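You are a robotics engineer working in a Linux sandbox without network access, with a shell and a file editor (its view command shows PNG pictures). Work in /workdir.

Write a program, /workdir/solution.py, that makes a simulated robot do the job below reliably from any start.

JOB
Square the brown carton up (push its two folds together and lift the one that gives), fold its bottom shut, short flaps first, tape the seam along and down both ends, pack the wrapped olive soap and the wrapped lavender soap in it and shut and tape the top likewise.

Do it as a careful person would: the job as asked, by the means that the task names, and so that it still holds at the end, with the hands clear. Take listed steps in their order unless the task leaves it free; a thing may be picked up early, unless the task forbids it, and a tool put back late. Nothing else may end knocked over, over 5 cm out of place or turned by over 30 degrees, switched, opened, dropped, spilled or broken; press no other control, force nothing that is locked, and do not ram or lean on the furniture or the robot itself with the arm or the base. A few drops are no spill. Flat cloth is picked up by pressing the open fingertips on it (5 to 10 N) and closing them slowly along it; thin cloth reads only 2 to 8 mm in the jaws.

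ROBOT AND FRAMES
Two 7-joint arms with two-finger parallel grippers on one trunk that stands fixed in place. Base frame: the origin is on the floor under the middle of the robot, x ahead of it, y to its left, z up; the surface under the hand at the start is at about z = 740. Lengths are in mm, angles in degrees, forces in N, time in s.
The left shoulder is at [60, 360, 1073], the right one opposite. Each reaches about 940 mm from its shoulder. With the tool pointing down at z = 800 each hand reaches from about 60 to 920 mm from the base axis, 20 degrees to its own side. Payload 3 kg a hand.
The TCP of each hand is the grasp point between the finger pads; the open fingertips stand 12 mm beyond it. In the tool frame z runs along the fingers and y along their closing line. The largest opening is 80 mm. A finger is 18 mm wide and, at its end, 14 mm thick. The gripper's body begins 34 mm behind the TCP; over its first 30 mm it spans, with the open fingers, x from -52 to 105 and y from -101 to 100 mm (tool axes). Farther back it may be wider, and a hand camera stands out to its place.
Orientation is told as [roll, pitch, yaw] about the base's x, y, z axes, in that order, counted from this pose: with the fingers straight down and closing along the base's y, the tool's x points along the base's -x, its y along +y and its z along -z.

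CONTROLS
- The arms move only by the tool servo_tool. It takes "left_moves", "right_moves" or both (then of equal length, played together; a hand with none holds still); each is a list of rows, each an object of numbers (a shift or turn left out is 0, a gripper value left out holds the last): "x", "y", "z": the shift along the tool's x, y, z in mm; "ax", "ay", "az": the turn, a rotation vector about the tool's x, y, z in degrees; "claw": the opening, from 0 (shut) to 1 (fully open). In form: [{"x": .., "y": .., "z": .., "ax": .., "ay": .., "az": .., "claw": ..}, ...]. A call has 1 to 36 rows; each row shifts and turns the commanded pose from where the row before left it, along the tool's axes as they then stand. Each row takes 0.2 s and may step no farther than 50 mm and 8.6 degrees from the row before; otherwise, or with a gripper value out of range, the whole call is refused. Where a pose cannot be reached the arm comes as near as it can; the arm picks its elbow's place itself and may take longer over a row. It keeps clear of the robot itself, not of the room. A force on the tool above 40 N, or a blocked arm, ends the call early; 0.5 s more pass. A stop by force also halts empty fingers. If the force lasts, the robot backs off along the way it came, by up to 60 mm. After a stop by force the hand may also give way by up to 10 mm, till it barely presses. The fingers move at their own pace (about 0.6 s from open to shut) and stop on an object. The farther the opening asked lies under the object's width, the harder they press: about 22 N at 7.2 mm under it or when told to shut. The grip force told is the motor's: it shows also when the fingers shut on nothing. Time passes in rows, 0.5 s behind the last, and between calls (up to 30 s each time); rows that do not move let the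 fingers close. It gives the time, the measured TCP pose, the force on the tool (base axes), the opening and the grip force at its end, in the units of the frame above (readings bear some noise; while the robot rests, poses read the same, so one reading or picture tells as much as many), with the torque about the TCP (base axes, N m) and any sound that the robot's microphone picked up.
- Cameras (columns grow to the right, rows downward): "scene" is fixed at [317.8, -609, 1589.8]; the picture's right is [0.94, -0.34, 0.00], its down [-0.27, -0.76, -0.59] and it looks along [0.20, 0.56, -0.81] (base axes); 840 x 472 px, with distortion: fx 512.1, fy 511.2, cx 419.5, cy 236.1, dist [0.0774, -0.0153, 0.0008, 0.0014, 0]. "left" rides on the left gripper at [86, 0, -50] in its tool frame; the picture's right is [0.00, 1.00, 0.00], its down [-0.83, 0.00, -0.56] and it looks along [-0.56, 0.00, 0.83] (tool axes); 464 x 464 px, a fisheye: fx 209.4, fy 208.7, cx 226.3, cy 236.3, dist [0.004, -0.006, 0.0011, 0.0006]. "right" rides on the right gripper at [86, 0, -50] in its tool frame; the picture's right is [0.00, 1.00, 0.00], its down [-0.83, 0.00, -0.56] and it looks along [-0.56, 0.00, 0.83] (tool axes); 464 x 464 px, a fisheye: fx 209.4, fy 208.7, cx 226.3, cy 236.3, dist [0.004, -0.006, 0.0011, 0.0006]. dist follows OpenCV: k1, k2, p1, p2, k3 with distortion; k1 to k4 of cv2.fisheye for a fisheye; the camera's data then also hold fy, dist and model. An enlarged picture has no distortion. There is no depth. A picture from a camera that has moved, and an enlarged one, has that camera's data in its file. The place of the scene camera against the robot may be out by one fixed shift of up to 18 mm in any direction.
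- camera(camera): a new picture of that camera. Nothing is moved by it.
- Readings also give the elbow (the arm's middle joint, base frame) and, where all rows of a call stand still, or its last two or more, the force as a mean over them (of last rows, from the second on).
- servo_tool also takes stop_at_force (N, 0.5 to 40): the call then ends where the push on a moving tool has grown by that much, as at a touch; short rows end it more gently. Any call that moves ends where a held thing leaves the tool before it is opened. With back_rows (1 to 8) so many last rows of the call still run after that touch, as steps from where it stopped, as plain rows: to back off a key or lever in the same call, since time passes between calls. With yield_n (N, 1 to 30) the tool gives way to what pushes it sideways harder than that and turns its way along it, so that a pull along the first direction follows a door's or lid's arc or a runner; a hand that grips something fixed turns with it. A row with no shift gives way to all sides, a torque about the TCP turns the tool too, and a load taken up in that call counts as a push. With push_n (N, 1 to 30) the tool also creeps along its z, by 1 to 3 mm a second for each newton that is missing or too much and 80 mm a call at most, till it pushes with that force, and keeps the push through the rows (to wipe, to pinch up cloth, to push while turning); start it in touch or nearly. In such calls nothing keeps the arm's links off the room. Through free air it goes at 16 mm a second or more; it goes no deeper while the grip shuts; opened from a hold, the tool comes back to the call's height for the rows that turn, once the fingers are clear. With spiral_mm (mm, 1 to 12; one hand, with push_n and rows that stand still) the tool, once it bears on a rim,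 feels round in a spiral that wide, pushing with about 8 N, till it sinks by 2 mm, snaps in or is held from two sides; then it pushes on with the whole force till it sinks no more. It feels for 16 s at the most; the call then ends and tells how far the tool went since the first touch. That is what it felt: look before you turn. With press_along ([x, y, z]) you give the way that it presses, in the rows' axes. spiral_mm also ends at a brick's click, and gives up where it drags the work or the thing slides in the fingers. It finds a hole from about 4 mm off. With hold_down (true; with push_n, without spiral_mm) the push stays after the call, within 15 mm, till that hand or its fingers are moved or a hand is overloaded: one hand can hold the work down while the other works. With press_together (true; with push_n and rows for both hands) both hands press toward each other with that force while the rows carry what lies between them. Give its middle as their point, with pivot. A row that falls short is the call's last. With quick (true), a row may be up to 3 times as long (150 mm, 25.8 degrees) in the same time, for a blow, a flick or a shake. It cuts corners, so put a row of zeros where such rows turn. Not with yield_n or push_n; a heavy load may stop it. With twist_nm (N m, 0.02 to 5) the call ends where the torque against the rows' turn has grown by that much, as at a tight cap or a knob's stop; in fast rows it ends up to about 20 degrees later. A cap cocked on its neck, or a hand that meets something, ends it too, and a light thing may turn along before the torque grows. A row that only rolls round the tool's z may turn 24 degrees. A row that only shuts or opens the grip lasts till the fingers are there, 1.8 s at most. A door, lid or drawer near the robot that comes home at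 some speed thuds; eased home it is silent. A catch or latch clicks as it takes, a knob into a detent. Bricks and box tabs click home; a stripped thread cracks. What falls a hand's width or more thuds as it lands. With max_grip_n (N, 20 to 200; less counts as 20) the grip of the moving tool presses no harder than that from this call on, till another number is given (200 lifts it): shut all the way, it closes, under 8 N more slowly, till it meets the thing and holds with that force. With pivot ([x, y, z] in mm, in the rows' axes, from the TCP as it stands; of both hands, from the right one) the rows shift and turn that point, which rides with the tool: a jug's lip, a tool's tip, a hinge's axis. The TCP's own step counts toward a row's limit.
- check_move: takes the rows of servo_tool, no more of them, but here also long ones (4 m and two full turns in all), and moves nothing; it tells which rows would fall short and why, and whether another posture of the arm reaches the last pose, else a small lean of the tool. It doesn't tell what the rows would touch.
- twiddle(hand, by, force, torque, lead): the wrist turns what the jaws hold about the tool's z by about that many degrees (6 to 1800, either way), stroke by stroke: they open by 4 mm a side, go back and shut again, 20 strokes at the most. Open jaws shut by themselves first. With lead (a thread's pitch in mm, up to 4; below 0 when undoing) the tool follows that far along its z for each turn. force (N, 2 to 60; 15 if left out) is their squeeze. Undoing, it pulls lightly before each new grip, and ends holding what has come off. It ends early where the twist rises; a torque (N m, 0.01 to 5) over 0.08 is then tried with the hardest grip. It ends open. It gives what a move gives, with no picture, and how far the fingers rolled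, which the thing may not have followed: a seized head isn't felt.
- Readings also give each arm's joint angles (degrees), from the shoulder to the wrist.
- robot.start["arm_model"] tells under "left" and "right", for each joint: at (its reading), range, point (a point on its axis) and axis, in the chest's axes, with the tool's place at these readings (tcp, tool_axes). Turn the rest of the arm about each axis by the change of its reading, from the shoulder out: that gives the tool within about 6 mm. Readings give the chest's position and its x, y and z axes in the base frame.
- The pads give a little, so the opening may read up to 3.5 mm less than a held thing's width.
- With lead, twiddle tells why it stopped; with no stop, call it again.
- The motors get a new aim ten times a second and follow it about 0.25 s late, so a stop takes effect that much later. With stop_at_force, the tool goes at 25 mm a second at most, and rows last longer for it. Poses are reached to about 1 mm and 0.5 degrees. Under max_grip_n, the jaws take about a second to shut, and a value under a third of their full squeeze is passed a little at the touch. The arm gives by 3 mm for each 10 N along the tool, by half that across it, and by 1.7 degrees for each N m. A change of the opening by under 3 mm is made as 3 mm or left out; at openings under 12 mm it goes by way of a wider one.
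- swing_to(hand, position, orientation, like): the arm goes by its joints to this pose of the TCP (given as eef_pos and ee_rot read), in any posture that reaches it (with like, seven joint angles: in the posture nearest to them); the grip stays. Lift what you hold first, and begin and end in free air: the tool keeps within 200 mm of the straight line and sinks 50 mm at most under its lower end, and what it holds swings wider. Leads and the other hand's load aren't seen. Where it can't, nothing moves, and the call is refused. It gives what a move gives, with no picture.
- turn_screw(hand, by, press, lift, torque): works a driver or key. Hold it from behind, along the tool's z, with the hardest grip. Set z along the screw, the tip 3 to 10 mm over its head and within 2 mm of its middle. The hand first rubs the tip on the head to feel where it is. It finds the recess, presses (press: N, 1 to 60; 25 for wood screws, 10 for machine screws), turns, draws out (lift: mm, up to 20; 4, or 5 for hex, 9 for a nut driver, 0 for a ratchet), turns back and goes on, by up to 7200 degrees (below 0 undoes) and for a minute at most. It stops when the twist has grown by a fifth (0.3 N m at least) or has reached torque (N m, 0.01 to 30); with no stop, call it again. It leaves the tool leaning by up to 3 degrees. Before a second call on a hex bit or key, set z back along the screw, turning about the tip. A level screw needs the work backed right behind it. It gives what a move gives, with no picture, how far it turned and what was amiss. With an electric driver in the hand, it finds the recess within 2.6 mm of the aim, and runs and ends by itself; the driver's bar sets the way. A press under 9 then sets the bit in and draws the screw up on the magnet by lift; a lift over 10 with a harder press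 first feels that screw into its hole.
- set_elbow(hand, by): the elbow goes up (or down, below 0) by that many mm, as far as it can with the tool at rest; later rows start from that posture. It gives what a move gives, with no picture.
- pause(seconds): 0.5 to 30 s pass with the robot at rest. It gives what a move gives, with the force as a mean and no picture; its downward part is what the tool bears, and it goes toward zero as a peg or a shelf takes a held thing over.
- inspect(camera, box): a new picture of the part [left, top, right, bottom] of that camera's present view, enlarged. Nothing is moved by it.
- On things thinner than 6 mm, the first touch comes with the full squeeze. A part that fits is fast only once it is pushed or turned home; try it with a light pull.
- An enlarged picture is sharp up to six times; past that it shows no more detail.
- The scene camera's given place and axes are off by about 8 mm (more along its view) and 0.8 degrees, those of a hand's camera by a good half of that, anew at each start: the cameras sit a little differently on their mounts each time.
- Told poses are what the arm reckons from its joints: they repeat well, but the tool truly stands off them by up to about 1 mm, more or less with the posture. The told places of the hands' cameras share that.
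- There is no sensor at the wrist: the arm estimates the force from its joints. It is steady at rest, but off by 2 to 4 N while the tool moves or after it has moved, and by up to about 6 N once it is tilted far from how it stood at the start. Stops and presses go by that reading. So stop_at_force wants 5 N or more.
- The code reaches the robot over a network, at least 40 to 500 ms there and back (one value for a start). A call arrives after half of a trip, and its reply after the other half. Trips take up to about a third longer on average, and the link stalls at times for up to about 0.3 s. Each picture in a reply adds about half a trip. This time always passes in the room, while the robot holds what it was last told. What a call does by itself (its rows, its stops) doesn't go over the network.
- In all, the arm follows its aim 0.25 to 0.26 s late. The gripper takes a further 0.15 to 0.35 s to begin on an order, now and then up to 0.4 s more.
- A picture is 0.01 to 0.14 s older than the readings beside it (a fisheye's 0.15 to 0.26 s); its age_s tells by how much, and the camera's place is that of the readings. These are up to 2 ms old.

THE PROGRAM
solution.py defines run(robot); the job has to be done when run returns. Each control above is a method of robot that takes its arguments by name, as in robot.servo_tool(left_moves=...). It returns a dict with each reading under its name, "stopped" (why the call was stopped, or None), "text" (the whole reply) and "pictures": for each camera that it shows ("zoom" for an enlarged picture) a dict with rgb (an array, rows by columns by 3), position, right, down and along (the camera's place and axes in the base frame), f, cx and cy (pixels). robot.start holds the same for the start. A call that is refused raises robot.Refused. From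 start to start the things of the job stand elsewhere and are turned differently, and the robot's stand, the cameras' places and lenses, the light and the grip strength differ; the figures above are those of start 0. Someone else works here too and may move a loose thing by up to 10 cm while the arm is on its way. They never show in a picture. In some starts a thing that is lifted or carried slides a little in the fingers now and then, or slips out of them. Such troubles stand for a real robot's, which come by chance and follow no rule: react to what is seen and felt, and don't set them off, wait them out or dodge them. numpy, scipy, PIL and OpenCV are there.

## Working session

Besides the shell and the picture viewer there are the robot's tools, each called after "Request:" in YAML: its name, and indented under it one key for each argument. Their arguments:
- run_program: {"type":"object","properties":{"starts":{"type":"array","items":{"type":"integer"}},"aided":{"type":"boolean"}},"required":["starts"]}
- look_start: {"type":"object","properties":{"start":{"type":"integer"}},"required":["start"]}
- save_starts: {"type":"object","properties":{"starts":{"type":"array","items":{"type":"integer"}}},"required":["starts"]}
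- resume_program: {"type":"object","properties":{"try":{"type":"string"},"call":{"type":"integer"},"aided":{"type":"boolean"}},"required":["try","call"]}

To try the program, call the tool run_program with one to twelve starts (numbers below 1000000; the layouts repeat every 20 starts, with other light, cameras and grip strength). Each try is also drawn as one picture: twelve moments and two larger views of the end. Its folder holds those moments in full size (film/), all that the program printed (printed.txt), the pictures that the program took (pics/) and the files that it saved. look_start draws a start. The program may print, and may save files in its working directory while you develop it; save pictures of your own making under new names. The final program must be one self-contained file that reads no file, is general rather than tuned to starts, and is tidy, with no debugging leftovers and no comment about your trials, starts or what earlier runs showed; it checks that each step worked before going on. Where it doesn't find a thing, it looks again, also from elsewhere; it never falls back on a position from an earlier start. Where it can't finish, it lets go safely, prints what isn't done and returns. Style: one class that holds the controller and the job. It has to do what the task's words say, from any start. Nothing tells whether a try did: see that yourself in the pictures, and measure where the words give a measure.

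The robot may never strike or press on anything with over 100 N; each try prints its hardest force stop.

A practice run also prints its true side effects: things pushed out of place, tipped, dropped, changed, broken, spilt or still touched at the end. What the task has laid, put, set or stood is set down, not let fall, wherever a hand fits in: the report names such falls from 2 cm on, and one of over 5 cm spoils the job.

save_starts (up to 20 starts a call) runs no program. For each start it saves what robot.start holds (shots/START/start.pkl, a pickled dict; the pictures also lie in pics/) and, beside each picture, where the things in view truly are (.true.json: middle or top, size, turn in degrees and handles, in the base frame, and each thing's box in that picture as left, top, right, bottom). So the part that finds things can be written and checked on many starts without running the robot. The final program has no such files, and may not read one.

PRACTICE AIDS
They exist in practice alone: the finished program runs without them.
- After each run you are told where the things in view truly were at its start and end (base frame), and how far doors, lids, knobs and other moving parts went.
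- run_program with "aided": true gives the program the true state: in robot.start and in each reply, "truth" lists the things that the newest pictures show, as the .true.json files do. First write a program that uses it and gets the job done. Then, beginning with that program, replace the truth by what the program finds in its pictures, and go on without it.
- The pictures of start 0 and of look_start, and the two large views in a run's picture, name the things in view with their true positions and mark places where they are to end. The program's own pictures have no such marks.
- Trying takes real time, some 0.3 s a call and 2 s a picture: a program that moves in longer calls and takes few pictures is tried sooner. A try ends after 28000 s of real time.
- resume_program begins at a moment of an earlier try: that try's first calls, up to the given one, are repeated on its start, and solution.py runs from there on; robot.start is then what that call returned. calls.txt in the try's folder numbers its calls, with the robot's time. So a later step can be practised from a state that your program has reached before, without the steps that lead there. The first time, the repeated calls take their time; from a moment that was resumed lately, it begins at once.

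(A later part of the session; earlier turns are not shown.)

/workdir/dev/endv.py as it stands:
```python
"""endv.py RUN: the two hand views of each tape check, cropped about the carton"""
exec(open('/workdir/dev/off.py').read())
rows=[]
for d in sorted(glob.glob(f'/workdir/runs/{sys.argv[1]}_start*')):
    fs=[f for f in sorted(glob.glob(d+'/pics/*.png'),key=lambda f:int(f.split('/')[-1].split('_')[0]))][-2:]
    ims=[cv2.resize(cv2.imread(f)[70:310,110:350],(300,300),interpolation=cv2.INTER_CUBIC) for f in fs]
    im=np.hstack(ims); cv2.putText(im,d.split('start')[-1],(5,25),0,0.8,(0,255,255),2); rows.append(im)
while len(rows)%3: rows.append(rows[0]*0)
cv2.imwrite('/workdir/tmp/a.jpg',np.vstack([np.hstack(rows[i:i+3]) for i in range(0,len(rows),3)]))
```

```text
truly, at the end (base frame, mm): brown carton middle [575.0, 31.0, 792.0], turned -175.0 degrees; brown carton left top flap middle [638.0, 113.0, 839.0], turned to 90.0 degrees (shut 90.0, open 0.0); brown carton right top flap middle [491.0, 102.0, 839.0], turned to 90.0 degrees (shut 90.0, open 0.0); brown carton front top flap middle [571.0, 69.0, 843.0], turned to 90.3 degrees (shut 90.0, open 0.0); brown carton left wall middle [676.0, 118.0, 792.0], turned to 87.4 degrees (shut 90.0, open 0.0); brown carton back top flap middle [558.0, 146.0, 843.0], turned to 90.3 degrees (shut 90.0, open 0.0); brown carton right wall middle [453.0, 97.0, 792.0], turned to 87.4 degrees (shut 90.0, open 0.0); brown carton back wall middle [554.0, 184.0, 792.0], turned to 92.6 degrees (shut 90.0, open 0.0); brown carton front bottom flap middle [571.0, 69.0, 742.0], turned to 90.0 degrees (shut 90.0, open 0.0)
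truly, parts that move: brown carton back top flap turns from 90 (shut) to 0 (open) degrees: 0 at the start, -82.6 to 90.3 on the way, 90.3 at the end; brown carton back wall turns from 90 (shut) to 0 (open) degrees: 178 at the start, 45 to 178 on the way, 92.6 at the end; brown carton right top flap turns from 90 (shut) to 0 (open) degrees: -0 at the start, -0 to 166.1 on the way, 90 at the end; brown carton front top flap turns from 90 (shut) to 0 (open) degrees: 0 at the start, -80.6 to 90.3 on the way, 90.3 at the end; brown carton right wall turns from 90 (shut) to 0 (open) degrees: 2 at the start, 2 to 135 on the way, 87.4 at the end; brown carton left top flap turns from 90 (shut) to 0 (open) degrees: 0 at the start, 0 to 165.3 on the way, 90 at the end; brown carton left wall turns from 90 (shut) to 0 (open) degrees: 2 at the start, 2 to 135 on the way, 87.4 at the end; brown carton back bottom flap turns from 90 (shut) to 0 (open) degrees: 0 at the start, -81.3 to 90.3 on the way, 90 at the end
The carton is packed and taped shut.

start 171: the program ran to its end; ended at 1099 s after 566 calls; force stops 1, the hardest at 40 N; side effects: none; picture: runs/083_start171/film.png
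truly, at the start (base frame, mm): brown carton middle [703.0, -47.0, 742.0], turned -85.0 degrees; wrapped olive soap middle [525.0, 220.0, 760.0], turned 8.0 degrees; brown carton inside top [659.0, -51.0, 818.0], turned -85.0 degrees; wrapped lavender soap middle [729.0, 239.0, 760.0], turned 95.0 degrees; brown carton back bottom flap middle [627.0, -204.0, 751.0], turned to 0.0 degrees (shut 90.0, open 0.0); brown carton front bottom flap middle [615.0, -54.0, 742.0], turned to 0.0 degrees (shut 90.0, open 0.0); brown carton left bottom flap middle [616.0, -19.0, 748.0], turned to 0.0 degrees (shut 90.0, open 0.0); brown carton right bottom flap middle [633.0, -238.0, 744.0], turned to -0.0 degrees (shut 90.0, open 0.0); brown carton back wall middle [715.0, -197.0, 751.0], turned to 178.0 degrees (shut 90.0, open 0.0); brown carton left wall middle [700.0, -12.0, 748.0], turned to 2.0 degrees (shut 90.0, open 0.0); brown carton right wall middle [718.0, -232.0, 744.0], turned to 2.0 degrees (shut 90.0, open 0.0); brown carton back top flap middle [804.0, -190.0, 751.0], turned to 0.0 degrees (shut 90.0, open 0.0); brown carton front top flap middle [792.0, -40.0, 742.0], turned to 0.0 degrees (shut 90.0, open 0.0); brown carton left top flap middle [785.0, -5.0, 748.0], turned to 0.0 degrees (shut 90.0, open 0.0); brown carton right top flap middle [803.0, -225.0, 744.0], turned to -0.0 degrees (shut 90.0, open 0.0); red tape gun middle [689.0, -486.0, 769.0], turned 10.0 degrees
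truly, at the end (base frame, mm): brown carton middle [582.0, 32.0, 792.0], turned -174.0 degrees; brown carton right top flap middle [499.0, 103.0, 839.0], turned to 90.0 degrees (shut 90.0, open 0.0); brown carton left top flap middle [646.0, 115.0, 839.0], turned to 90.0 degrees (shut 90.0, open 0.0); brown carton front top flap middle [578.0, 70.0, 843.0], turned to 90.3 degrees (shut 90.0, open 0.0); brown carton back top flap middle [567.0, 147.0, 843.0], turned to 90.3 degrees (shut 90.0, open 0.0); brown carton left wall middle [684.0, 120.0, 792.0], turned to 88.3 degrees (shut 90.0, open 0.0); brown carton right wall middle [461.0, 98.0, 792.0], turned to 88.3 degrees (shut 90.0, open 0.0); brown carton back wall middle [563.0, 185.0, 792.0], turned to 91.7 degrees (shut 90.0, open 0.0); leaflet middle [960.0, -31.0, 873.0], turned -80.0 degrees
truly, parts that move: brown carton back bottom flap turns from 90 (shut) to 0 (open) degrees: 0 at the start, -81.8 to 90.3 on the way, 90 at the end; brown carton front bottom flap turns from 90 (shut) to 0 (open) degrees: 0 at the start, -83.4 to 90.3 on the way, 90 at the end; brown carton left bottom flap turns from 90 (shut) to 0 (open) degrees: 0 at the start, 0 to 164.1 on the way, 89.7 at the end; brown carton right bottom flap turns from 90 (shut) to 0 (open) degrees: -0 at the start, -0 to 168.4 on the way, 89.7 at the end; brown carton back wall turns from 90 (shut) to 0 (open) degrees: 178 at the start, 45.1 to 178 on the way, 91.7 at the end; brown carton left wall turns from 90 (shut) to 0 (open) degrees: 2 at the start, 2 to 134.9 on the way, 88.3 at the end; brown carton right wall turns from 90 (shut) to 0 (open) degrees: 2 at the start, 2 to 134.9 on the way, 88.3 at the end; brown carton back top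 flap turns from 90 (shut) to 0 (open) degrees: 0 at the start, -83.1 to 90.3 on the way, 90.3 at the end
Trying again, as the tape does not take hold.
Trying again, as the tape does not take hold.
The carton is packed and taped shut.

start 174: the program ran to its end; ended at 1366 s after 867 calls; force stops 4, the hardest at 44 N; side effects: none; picture: runs/083_start174/film.png
truly, at the start (base frame, mm): brown carton middle [490.0, -112.0, 742.0], turned -99.0 degrees; wrapped olive soap middle [356.0, 185.0, 760.0], turned 167.0 degrees; brown carton inside top [446.0, -105.0, 818.0], turned -99.0 degrees; wrapped lavender soap middle [477.0, 143.0, 760.0], turned -80.0 degrees; brown carton back top flap middle [554.0, -274.0, 751.0], turned to 0.0 degrees (shut 90.0, open 0.0); brown carton back wall middle [466.0, -260.0, 751.0], turned to 178.0 degrees (shut 90.0, open 0.0); brown carton front top flap middle [578.0, -126.0, 742.0], turned to 0.0 degrees (shut 90.0, open 0.0); brown carton left top flap middle [579.0, -91.0, 748.0], turned to 0.0 degrees (shut 90.0, open 0.0); brown carton back bottom flap middle [378.0, -246.0, 751.0], turned to 0.0 degrees (shut 90.0, open 0.0); brown carton left wall middle [495.0, -78.0, 748.0], turned to 2.0 degrees (shut 90.0, open 0.0); leaflet middle [746.0, -70.0, 873.0], turned -100.0 degrees; brown carton front bottom flap middle [402.0, -98.0, 742.0], turned to 0.0 degrees (shut 90.0, open 0.0); brown carton left bottom flap middle [412.0, -64.0, 748.0], turned to 0.0 degrees (shut 90.0, open 0.0); red tape gun middle [489.0, -536.0, 769.0], turned 10.0 degrees
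truly, at the end (base frame, mm): brown carton middle [455.0, 97.0, 793.0], turned -174.0 degrees; wrapped olive soap middle [445.0, 175.0, 764.0], turned 96.0 degrees; brown carton inside top [448.0, 173.0, 748.0], turned -174.0 degrees; wrapped lavender soap middle [559.0, 358.0, 766.0], turned -12.0 degrees; brown carton front top flap middle [457.0, 77.0, 876.0], turned to -30.4 degrees (shut 90.0, open 0.0); brown carton right top flap middle [333.0, 161.0, 877.0], turned to -0.0 degrees (shut 90.0, open 0.0); brown carton left top flap middle [555.0, 184.0, 877.0], turned to 1.4 degrees (shut 90.0, open 0.0); brown carton back top flap middle [429.0, 286.0, 836.0], turned to -101.1 degrees (shut 90.0, open 0.0); brown carton back wall middle [433.0, 249.0, 792.0], turned to 92.6 degrees (shut 90.0, open 0.0); brown carton right wall middle [333.0, 161.0, 793.0], turned to 87.4 degrees (shut 90.0, open 0.0); brown carton left wall middle [555.0, 184.0, 793.0], turned to 87.4 degrees (shut 90.0, open 0.0); brown carton front bottom flap middle [451.0, 134.0, 742.0], turned to 89.9 degrees (shut 90.0, open 0.0); brown carton right bottom flap middle [371.0, 167.0, 746.0], turned to 89.7 degrees (shut 90.0, open 0.0); brown carton left bottom flap middle [518.0, 179.0, 746.0], turned to 89.7 degrees (shut 90.0, open 0.0); brown carton back bottom flap middle [437.0, 211.0, 742.0], turned to 89.9 degrees (shut 90.0, open 0.0); leaflet middle [746.0, -70.0, 873.0], turned -100.0 degrees
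truly, parts that move: brown carton back top flap turns from 90 (shut) to 0 (open) degrees: 0 at the start, -170 to 1.1 on the way, -101.1 at the end; brown carton back wall turns from 90 (shut) to 0 (open) degrees: 178 at the start, 45.1 to 178 on the way, 92.6 at the end; brown carton front top flap turns from 90 (shut) to 0 (open) degrees: 0 at the start, -81.9 to 1.6 on the way, -30.4 at the end; brown carton left top flap turns from 90 (shut) to 0 (open) degrees: 0 at the start, 0 to 1.5 on the way, 1.4 at the end; brown carton back bottom flap turns from 90 (shut) to 0 (open) degrees: 0 at the start, -83.3 to 90.3 on the way, 89.9 at the end; brown carton left wall turns from 90 (shut) to 0 (open) degrees: 2 at the start, 2 to 134.9 on the way, 87.4 at the end; brown carton front bottom flap turns from 90 (shut) to 0 (open) degrees: 0 at the start, -82.1 to 90.3 on the way, 89.9 at the end; brown carton left bottom flap turns from 90 (shut) to 0 (open) degrees: 0 at the start, 0 to 169.5 on the way, 89.7 at the end
Trying again, as the soap is not carried.
Trying again, as the lavender soap cannot be set aside.
Trying again, as the lavender soap cannot be set aside.
Trying again, as the lavender soap cannot be set aside.
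Trying again, as the lavender soap cannot be set aside.
Stopping, as the lavender soap cannot be set aside. Not done: packing the soaps, folding the top shut, taping the top.

start 179: the program ran to its end; ended at 850 s after 379 calls; force stops 0; side effects: none; picture: runs/083_start179/film.png
truly, at the start (base frame, mm): brown carton middle [343.0, -6.0, 742.0], turned -92.0 degrees; wrapped olive soap middle [578.0, 201.0, 760.0], turned 100.0 degrees; brown carton inside top [298.0, -4.0, 818.0], turned -92.0 degrees; wrapped lavender soap middle [444.0, 174.0, 760.0], turned -167.0 degrees; brown carton back top flap middle [425.0, -159.0, 751.0], turned to 0.0 degrees (shut 90.0, open 0.0); brown carton front top flap middle [432.0, -9.0, 742.0], turned to 0.0 degrees (shut 90.0, open 0.0); brown carton right top flap middle [420.0, -194.0, 744.0], turned to -0.0 degrees (shut 90.0, open 0.0); brown carton left top flap middle [429.0, 26.0, 748.0], turned to 0.0 degrees (shut 90.0, open 0.0); brown carton back wall middle [337.0, -155.0, 751.0], turned to 178.0 degrees (shut 90.0, open 0.0); brown carton right wall middle [335.0, -191.0, 744.0], turned to 2.0 degrees (shut 90.0, open 0.0); brown carton left wall middle [344.0, 30.0, 748.0], turned to 2.0 degrees (shut 90.0, open 0.0); leaflet middle [829.0, -21.0, 873.0], turned -75.0 degrees; brown carton back bottom flap middle [248.0, -152.0, 751.0], turned to 0.0 degrees (shut 90.0, open 0.0); brown carton right bottom flap middle [250.0, -187.0, 744.0], turned to -0.0 degrees (shut 90.0, open 0.0); brown carton front bottom flap middle [254.0, -2.0, 742.0], turned to 0.0 degrees (shut 90.0, open 0.0); brown carton left bottom flap middle [260.0, 33.0, 748.0], turned to 0.0 degrees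 (shut 90.0, open 0.0)
truly, at the end (base frame, mm): brown carton middle [490.0, 105.0, 792.0], turned -170.0 degrees; brown carton right top flap middle [400.0, 168.0, 839.0], turned to 90.0 degrees (shut 90.0, open 0.0); brown carton left top flap middle [546.0, 191.0, 839.0], turned to 90.0 degrees (shut 90.0, open 0.0); brown carton front top flap middle [483.0, 142.0, 843.0], turned to 90.3 degrees (shut 90.0, open 0.0); brown carton back top flap middle [463.0, 217.0, 843.0], turned to 90.3 degrees (shut 90.0, open 0.0); brown carton right wall middle [363.0, 159.0, 792.0], turned to 87.4 degrees (shut 90.0, open 0.0); brown carton left wall middle [583.0, 200.0, 792.0], turned to 87.4 degrees (shut 90.0, open 0.0); brown carton back wall middle [456.0, 254.0, 792.0], turned to 92.6 degrees (shut 90.0, open 0.0)
truly, parts that move: brown carton back top flap turns from 90 (shut) to 0 (open) degrees: 0 at the start, -83.2 to 90.3 on the way, 90.3 at the end; brown carton front top flap turns from 90 (shut) to 0 (open) degrees: 0 at the start, -82.9 to 90.3 on the way, 90.3 at the end; brown carton right top flap turns from 90 (shut) to 0 (open) degrees: -0 at the start, -0 to 166.2 on the way, 90 at the end; brown carton left top flap turns from 90 (shut) to 0 (open) degrees: 0 at the start, 0 to 165.6 on the way, 90 at the end; brown carton back wall turns from 90 (shut) to 0 (open) degrees: 178 at the start, 45 to 178 on the way, 92.6 at the end; brown carton right wall turns from 90 (shut) to 0 (open) degrees: 2 at the start, 2 to 135 on the way, 87.4 at the end; brown carton left wall turns from 90 (shut) to 0 (open) degrees: 2 at the start, 2 to 135 on the way, 87.4 at the end; brown carton back bottom flap turns from 90 (shut) to 0 (open) degrees: 0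 at the start, -82.9 to 90.3 on the way, 90 at the end
The carton is packed and taped shut.

start 182: the program ran to its end; ended at 859 s after 402 calls; force stops 0; side effects: none; picture: runs/083_start182/film.png
truly, at the start (base frame, mm): brown carton middle [429.0, -122.0, 742.0], turned -79.0 degrees; wrapped olive soap middle [454.0, 96.0, 760.0], turned -77.0 degrees; brown carton inside top [385.0, -130.0, 818.0], turned -79.0 degrees; wrapped lavender soap middle [667.0, 69.0, 760.0], turned -112.0 degrees; brown carton back wall middle [458.0, -269.0, 751.0], turned to 178.0 degrees (shut 90.0, open 0.0); brown carton right wall middle [465.0, -303.0, 744.0], turned to 2.0 degrees (shut 90.0, open 0.0); brown carton back top flap middle [545.0, -252.0, 751.0], turned to 0.0 degrees (shut 90.0, open 0.0); brown carton back bottom flap middle [371.0, -286.0, 751.0], turned to 0.0 degrees (shut 90.0, open 0.0); brown carton right top flap middle [548.0, -287.0, 744.0], turned to -0.0 degrees (shut 90.0, open 0.0); brown carton right bottom flap middle [381.0, -319.0, 744.0], turned to -0.0 degrees (shut 90.0, open 0.0); brown carton front top flap middle [516.0, -104.0, 742.0], turned to 0.0 degrees (shut 90.0, open 0.0); brown carton front bottom flap middle [342.0, -139.0, 742.0], turned to 0.0 degrees (shut 90.0, open 0.0); brown carton left wall middle [422.0, -87.0, 748.0], turned to 2.0 degrees (shut 90.0, open 0.0); brown carton left top flap middle [506.0, -71.0, 748.0], turned to 0.0 degrees (shut 90.0, open 0.0); brown carton left bottom flap middle [339.0, -103.0, 748.0], turned to 0.0 degrees (shut 90.0, open 0.0); red tape gun middle [589.0, -586.0, 769.0], turned 10.0 degrees
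truly, at the end (base frame, mm): brown carton middle [566.0, 34.0, 792.0], turned -175.0 degrees; brown carton left top flap middle [630.0, 115.0, 839.0], turned to 90.0 degrees (shut 90.0, open 0.0); brown carton right top flap middle [483.0, 106.0, 839.0], turned to 90.0 degrees (shut 90.0, open 0.0); brown carton back top flap middle [551.0, 149.0, 843.0], turned to 90.3 degrees (shut 90.0, open 0.0); brown carton front top flap middle [563.0, 72.0, 843.0], turned to 90.3 degrees (shut 90.0, open 0.0); brown carton right wall middle [445.0, 101.0, 792.0], turned to 87.7 degrees (shut 90.0, open 0.0); brown carton left wall middle [668.0, 120.0, 792.0], turned to 87.7 degrees (shut 90.0, open 0.0); brown carton back wall middle [548.0, 187.0, 792.0], turned to 92.3 degrees (shut 90.0, open 0.0)
truly, parts that move: brown carton back wall turns from 90 (shut) to 0 (open) degrees: 178 at the start, 45.2 to 178 on the way, 92.3 at the end; brown carton right wall turns from 90 (shut) to 0 (open) degrees: 2 at the start, 2 to 134.8 on the way, 87.7 at the end; brown carton back top flap turns from 90 (shut) to 0 (open) degrees: 0 at the start, -83.1 to 90.3 on the way, 90.3 at the end; brown carton back bottom flap turns from 90 (shut) to 0 (open) degrees: 0 at the start, -82.7 to 90.3 on the way, 90 at the end; brown carton right top flap turns from 90 (shut) to 0 (open) degrees: -0 at the start, -0 to 169.3 on the way, 90 at the end; brown carton right bottom flap turns from 90 (shut) to 0 (open) degrees: -0 at the start, -0 to 169.4 on the way, 89.7 at the end; brown carton front top flap turns from 90 (shut) to 0 (open) degrees: 0 at the start, -80.2 to 90.3 on the way, 90.3 at the end; brown carton front bottom flap turns from 90 (shut) to 0 (open) degrees: 0 at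 the start, -81 to 90.3 on the way, 90 at the end
The carton is packed and taped shut.

start 188: the program ran to its end; ended at 943 s after 429 calls; force stops 0; side effects: none; picture: runs/083_start188/film.png
truly, at the start (base frame, mm): brown carton middle [482.0, -224.0, 742.0], turned -104.0 degrees; wrapped olive soap middle [336.0, 56.0, 760.0], turned -75.0 degrees; brown carton inside top [438.0, -214.0, 818.0], turned -104.0 degrees; wrapped lavender soap middle [468.0, 101.0, 760.0], turned -117.0 degrees; brown carton back wall middle [446.0, -370.0, 751.0], turned to 178.0 degrees (shut 90.0, open 0.0); brown carton right wall middle [438.0, -404.0, 744.0], turned to 2.0 degrees (shut 90.0, open 0.0); brown carton back bottom flap middle [360.0, -349.0, 751.0], turned to 0.0 degrees (shut 90.0, open 0.0); brown carton back top flap middle [533.0, -391.0, 751.0], turned to 0.0 degrees (shut 90.0, open 0.0); brown carton right bottom flap middle [355.0, -384.0, 744.0], turned to -0.0 degrees (shut 90.0, open 0.0); brown carton right top flap middle [521.0, -424.0, 744.0], turned to -0.0 degrees (shut 90.0, open 0.0); brown carton front bottom flap middle [395.0, -203.0, 742.0], turned to 0.0 degrees (shut 90.0, open 0.0); brown carton left wall middle [490.0, -190.0, 748.0], turned to 2.0 degrees (shut 90.0, open 0.0); brown carton front top flap middle [568.0, -245.0, 742.0], turned to 0.0 degrees (shut 90.0, open 0.0); brown carton left bottom flap middle [408.0, -170.0, 748.0], turned to 0.0 degrees (shut 90.0, open 0.0); brown carton left top flap middle [573.0, -210.0, 748.0], turned to 0.0 degrees (shut 90.0, open 0.0); red tape gun middle [489.0, -636.0, 769.0], turned 10.0 degrees
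truly, at the end (base frame, mm): brown carton middle [573.0, 31.0, 792.0], turned -175.0 degrees; brown carton right top flap middle [490.0, 103.0, 839.0], turned to 90.0 degrees (shut 90.0, open 0.0); brown carton left top flap middle [637.0, 112.0, 839.0], turned to 90.0 degrees (shut 90.0, open 0.0); brown carton front top flap middle [570.0, 69.0, 843.0], turned to 90.3 degrees (shut 90.0, open 0.0); brown carton right wall middle [452.0, 99.0, 792.0], turned to 87.4 degrees (shut 90.0, open 0.0); brown carton left wall middle [675.0, 117.0, 792.0], turned to 87.4 degrees (shut 90.0, open 0.0); brown carton back top flap middle [557.0, 146.0, 843.0], turned to 90.3 degrees (shut 90.0, open 0.0); brown carton back wall middle [554.0, 184.0, 792.0], turned to 92.6 degrees (shut 90.0, open 0.0)
truly, parts that move: brown carton back wall turns from 90 (shut) to 0 (open) degrees: 178 at the start, 45.2 to 178 on the way, 92.6 at the end; brown carton right wall turns from 90 (shut) to 0 (open) degrees: 2 at the start, 2 to 134.8 on the way, 87.4 at the end; brown carton back bottom flap turns from 90 (shut) to 0 (open) degrees: 0 at the start, -82.6 to 90.3 on the way, 90 at the end; brown carton back top flap turns from 90 (shut) to 0 (open) degrees: 0 at the start, -82.4 to 90.3 on the way, 90.3 at the end; brown carton right bottom flap turns from 90 (shut) to 0 (open) degrees: -0 at the start, -0 to 169.8 on the way, 89.7 at the end; brown carton right top flap turns from 90 (shut) to 0 (open) degrees: -0 at the start, -0 to 166.5 on the way, 90 at the end; brown carton front bottom flap turns from 90 (shut) to 0 (open) degrees: 0 at the start, -83.2 to 90.3 on the way, 90 at the end; brown carton left wall turns from 90 (shut) to 0 (open) degrees: 2 at the start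, 2 to 134.8 on the way, 87.4 at the end
Trying again, as the fingers lose the soap.
The carton is packed and taped shut.
```

```bash
cd /workdir && cmp solution.py tmp/final_082.py && python3 dev/endv.py 083; ls runs/083_start174; cat runs/083_start174/printed.txt | tail -40
```

```text
calls.txt
film
film.png
pics
printed.txt
solution.py
Trying again, as the soap is not carried.
Trying again, as the lavender soap cannot be set aside.
Trying again, as the lavender soap cannot be set aside.
Trying again, as the lavender soap cannot be set aside.
Trying again, as the lavender soap cannot be set aside.
Stopping, as the lavender soap cannot be set aside. Not done: packing the soaps, folding the top shut, taping the top.
```

View /workdir/tmp/a.jpg

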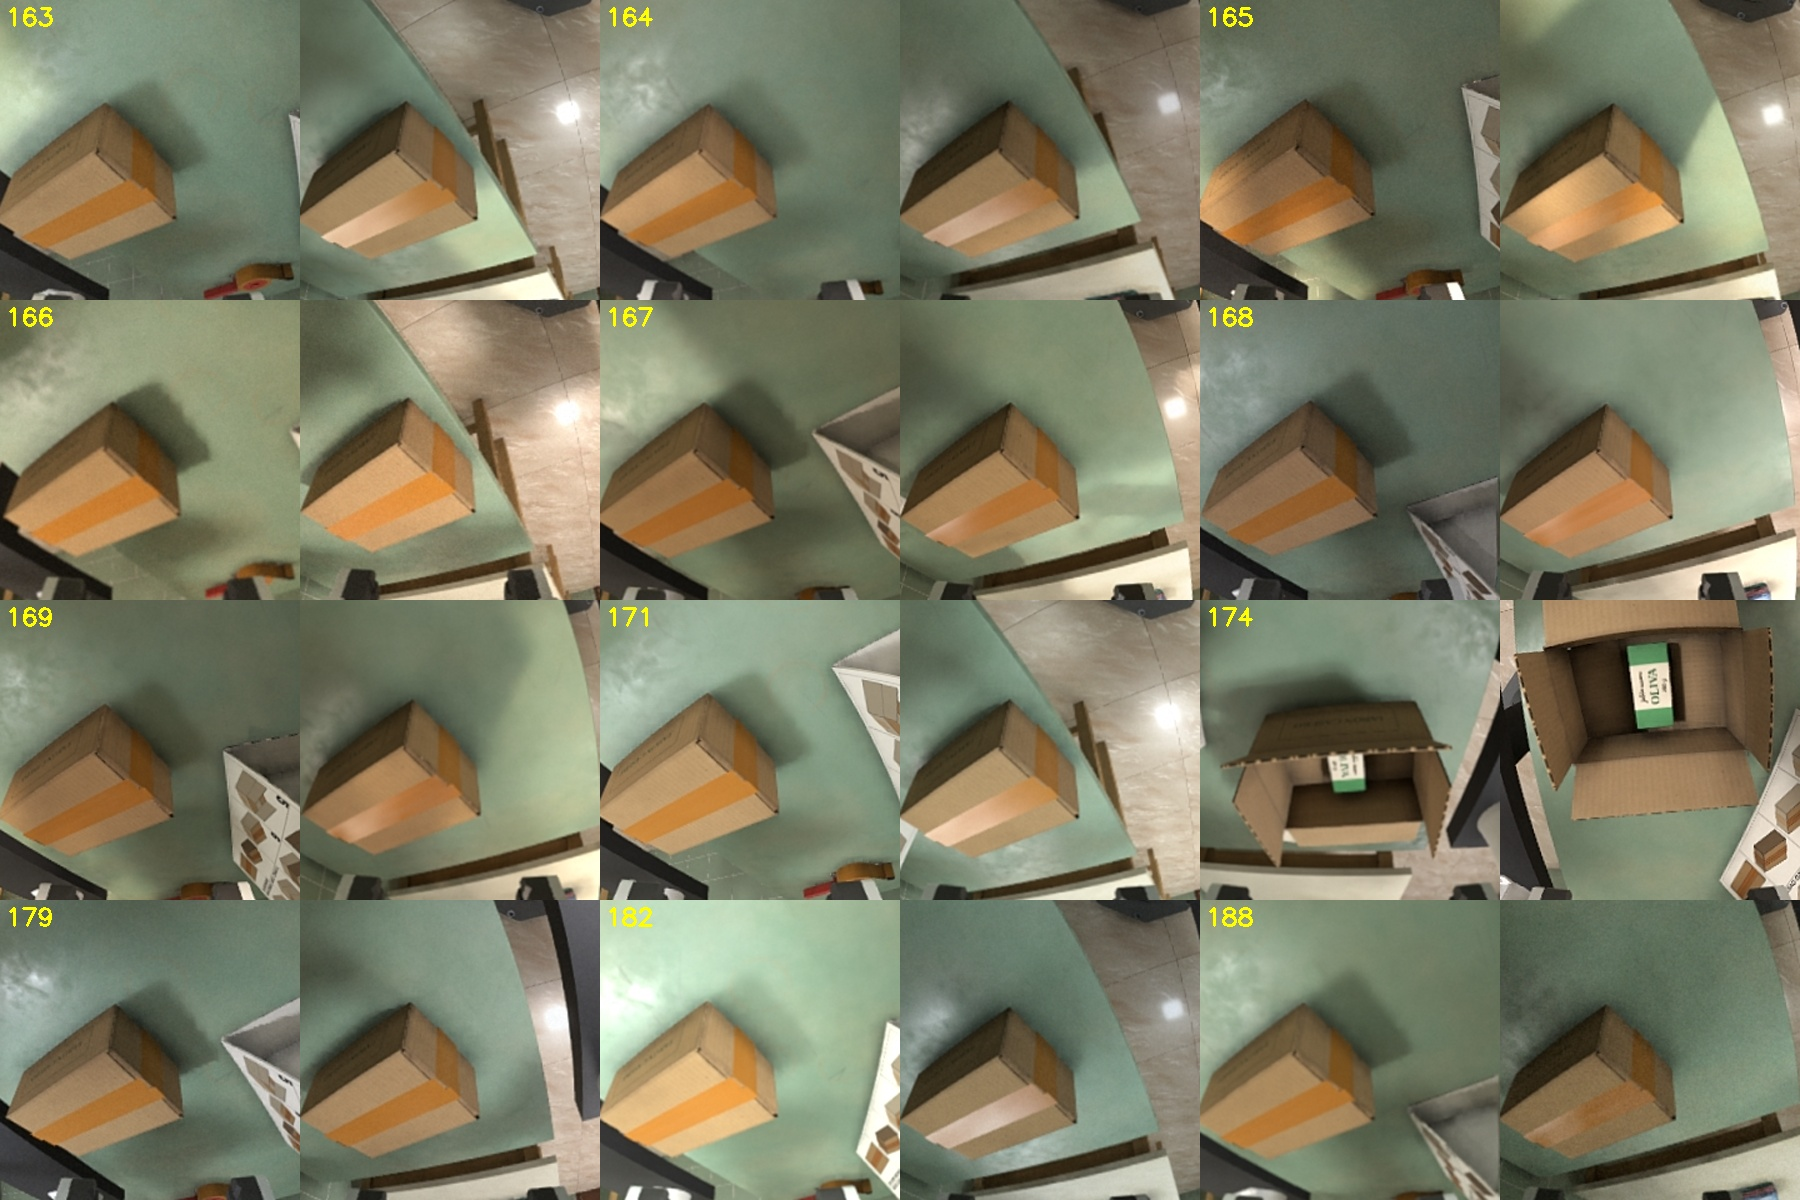

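View /workdir/runs/083_start174/film.png

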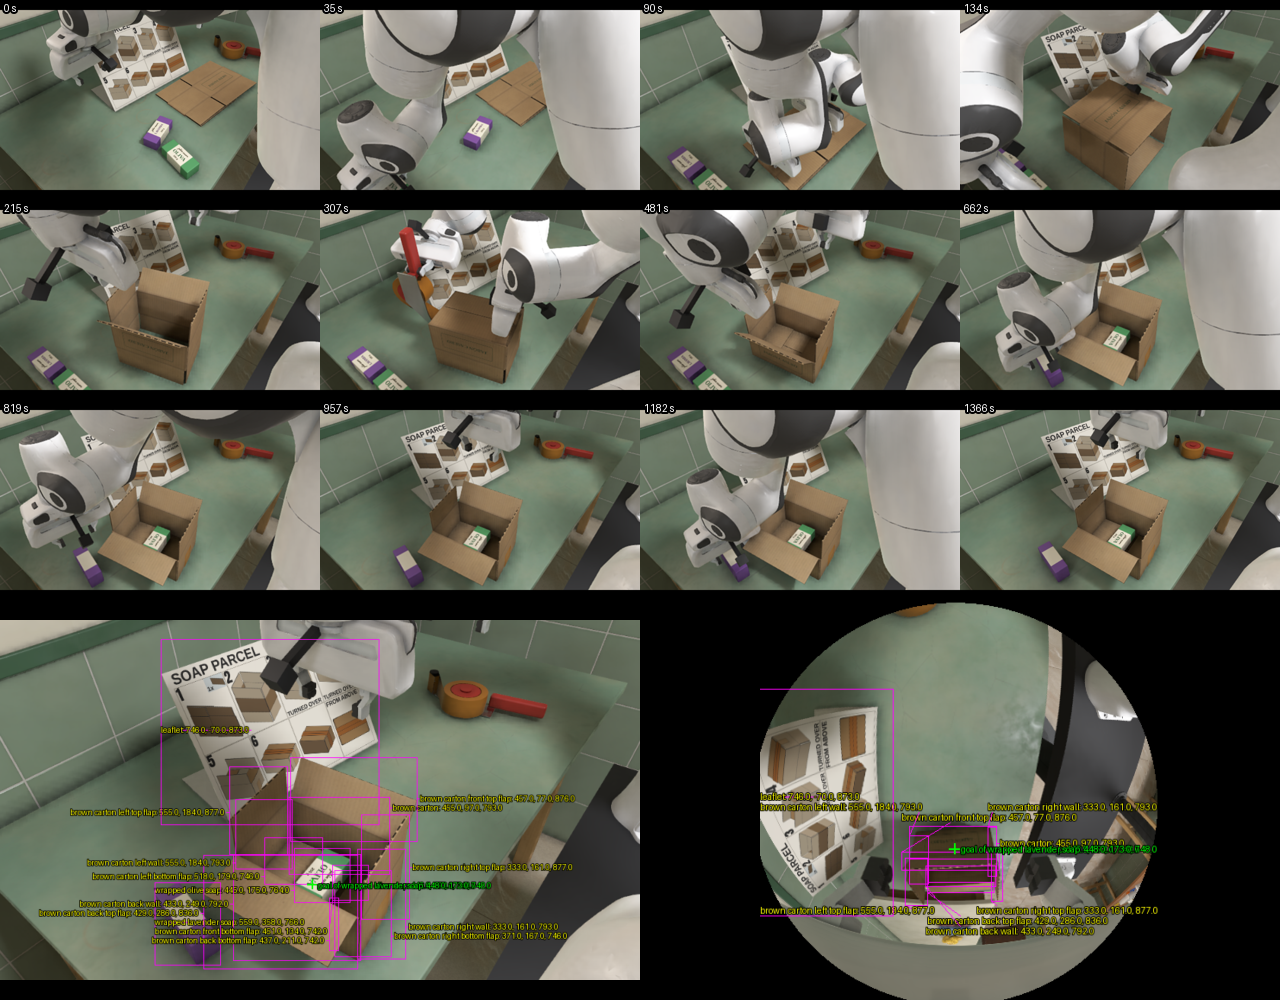

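```bash
cd /workdir && awk '{print substr($0,1,220)}' runs/083_start174/calls.txt | tail -150 | head -110; ls runs/083_start174/pics | tail -40
```

```text
718 1164.2 s swing_to
719 1165.5 s swing_to
720 1166.6 s pause
721 1166.7 s camera
722 1166.9 s camera
723 1169.5 s servo_tool
724 1170.6 s pause
725 1170.8 s camera
726 1174.1 s swing_to
727 1175.2 s pause
728 1175.3 s camera
729 1177.6 s swing_to
730 1179.2 s servo_tool
731 1180.8 s servo_tool
732 1182.0 s servo_tool
733 1183.7 s servo_tool
734 1186.5 s swing_to
735 1188.0 s swing_to
736 1189.1 s pause
737 1189.2 s camera
738 1189.3 s camera
739 1191.2 s servo_tool
740 1192.3 s pause
741 1192.4 s camera
742 1195.8 s swing_to
743 1196.9 s pause
744 1197.0 s camera
745 1199.4 s swing_to
746 1201.0 s servo_tool
747 1202.3 s servo_tool
748 1203.5 s servo_tool
749 1205.1 s servo_tool
750 1208.1 s swing_to
751 1209.4 s swing_to
752 1210.5 s pause
753 1210.6 s camera
754 1210.8 s camera
755 1212.7 s servo_tool
756 1213.8 s pause
757 1214.0 s camera
758 1215.8 s servo_tool
759 1217.0 s servo_tool
760 1219.4 s swing_to
761 1220.8 s swing_to
762 1221.9 s pause
763 1222.0 s camera
764 1222.2 s camera
765 1224.1 s servo_tool
766 1225.2 s pause
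767 1225.3 s camera
768 1228.3 s swing_to
769 1229.4 s pause
770 1229.6 s camera
771 1231.7 s swing_to
772 1232.8 s pause
773 1232.9 s camera
774 1235.2 s swing_to
775 1236.8 s servo_tool
776 1238.4 s servo_tool
777 1239.6 s servo_tool
778 1241.2 s servo_tool
779 1244.1 s swing_to
780 1246.2 s swing_to
781 1247.3 s pause
782 1247.4 s camera
783 1247.6 s camera
784 1250.3 s servo_tool
785 1251.5 s pause
786 1251.5 s camera
787 1255.5 s swing_to
788 1256.6 s pause
789 1256.7 s camera
790 1259.1 s swing_to
791 1260.7 s servo_tool
792 1262.2 s servo_tool
793 1263.4 s servo_tool
794 1265.0 s servo_tool
795 1267.9 s swing_to
796 1269.2 s swing_to
797 1270.3 s pause
798 1270.4 s camera
799 1270.6 s camera
800 1273.3 s servo_tool
801 1274.4 s pause
802 1274.5 s camera
803 1277.7 s swing_to
804 1278.8 s pause
805 1278.9 s camera
806 1282.0 s swing_to
807 1283.7 s servo_tool
808 1285.1 s servo_tool
809 1286.3 s servo_tool
810 1287.9 s servo_tool
811 1290.8 s swing_to
812 1292.8 s swing_to
813 1293.9 s pause
814 1294.0 s camera
815 1294.2 s camera
816 1296.1 s servo_tool
817 1297.2 s pause
818 1297.3 s camera
819 1300.5 s swing_to
820 1301.7 s pause
821 1301.8 s camera
822 1304.0 s swing_to
823 1305.7 s servo_tool
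824 1307.2 s servo_tool
825 1308.4 s servo_tool
826 1310.0 s servo_tool
827 1312.9 s swing_to
849_left.json
849_left.png
858_left.json
858_left.png
859_right.json
859_right.png
862_left.json
862_left.png
865_left.json
865_left.png
874_left.json
874_left.png
875_right.json
875_right.png
878_left.json
878_left.png
881_left.json
881_left.png
891_left.json
891_left.png
892_right.json
892_right.png
895_left.json
895_left.png
898_left.json
898_left.png
907_left.json
907_left.png
908_right.json
908_right.png
911_left.json
911_left.png
914_left.json
914_left.png
923_left.json
923_left.png
924_right.json
924_right.png
927_left.json
927_left.png
```

```bash
cd /workdir && ls src && grep -n "def " src/*soap* src/*pack* 2>/dev/null | head -50; grep -n "cannot be set aside\|is not carried" src/*.py
```

```text
a_head.py
b_ctl.py
c_survey.py
d_square.py
e_shut.py
f_tape.py
g_pack.py
z_tail.py
src/g_pack.py:3:    def turn_over(self):
src/g_pack.py:13:    def packed(self, name, floor):
src/g_pack.py:25:    def crosswise(self, name, foot):
src/g_pack.py:29:    def lay_soap(self, name, floor):
src/g_pack.py:38:    def pack_soap(self, name, floor):
src/g_pack.py:46:    def centre_soap(self, name, floor):
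src/g_pack.py:65:    def make_way(self):
src/g_pack.py:72:    def pack(self):
src/g_pack.py:73:        def pack_next():
src/g_pack.py:77:        def put_back():
src/c_survey.py:180:        raise RuntimeError(f'the {name} soap cannot be set aside')
src/g_pack.py:42:        self.need(self.swing('left', self.crosswise(name, self.rim + 110), elbow_out=35), 'the soap is not carried')
```

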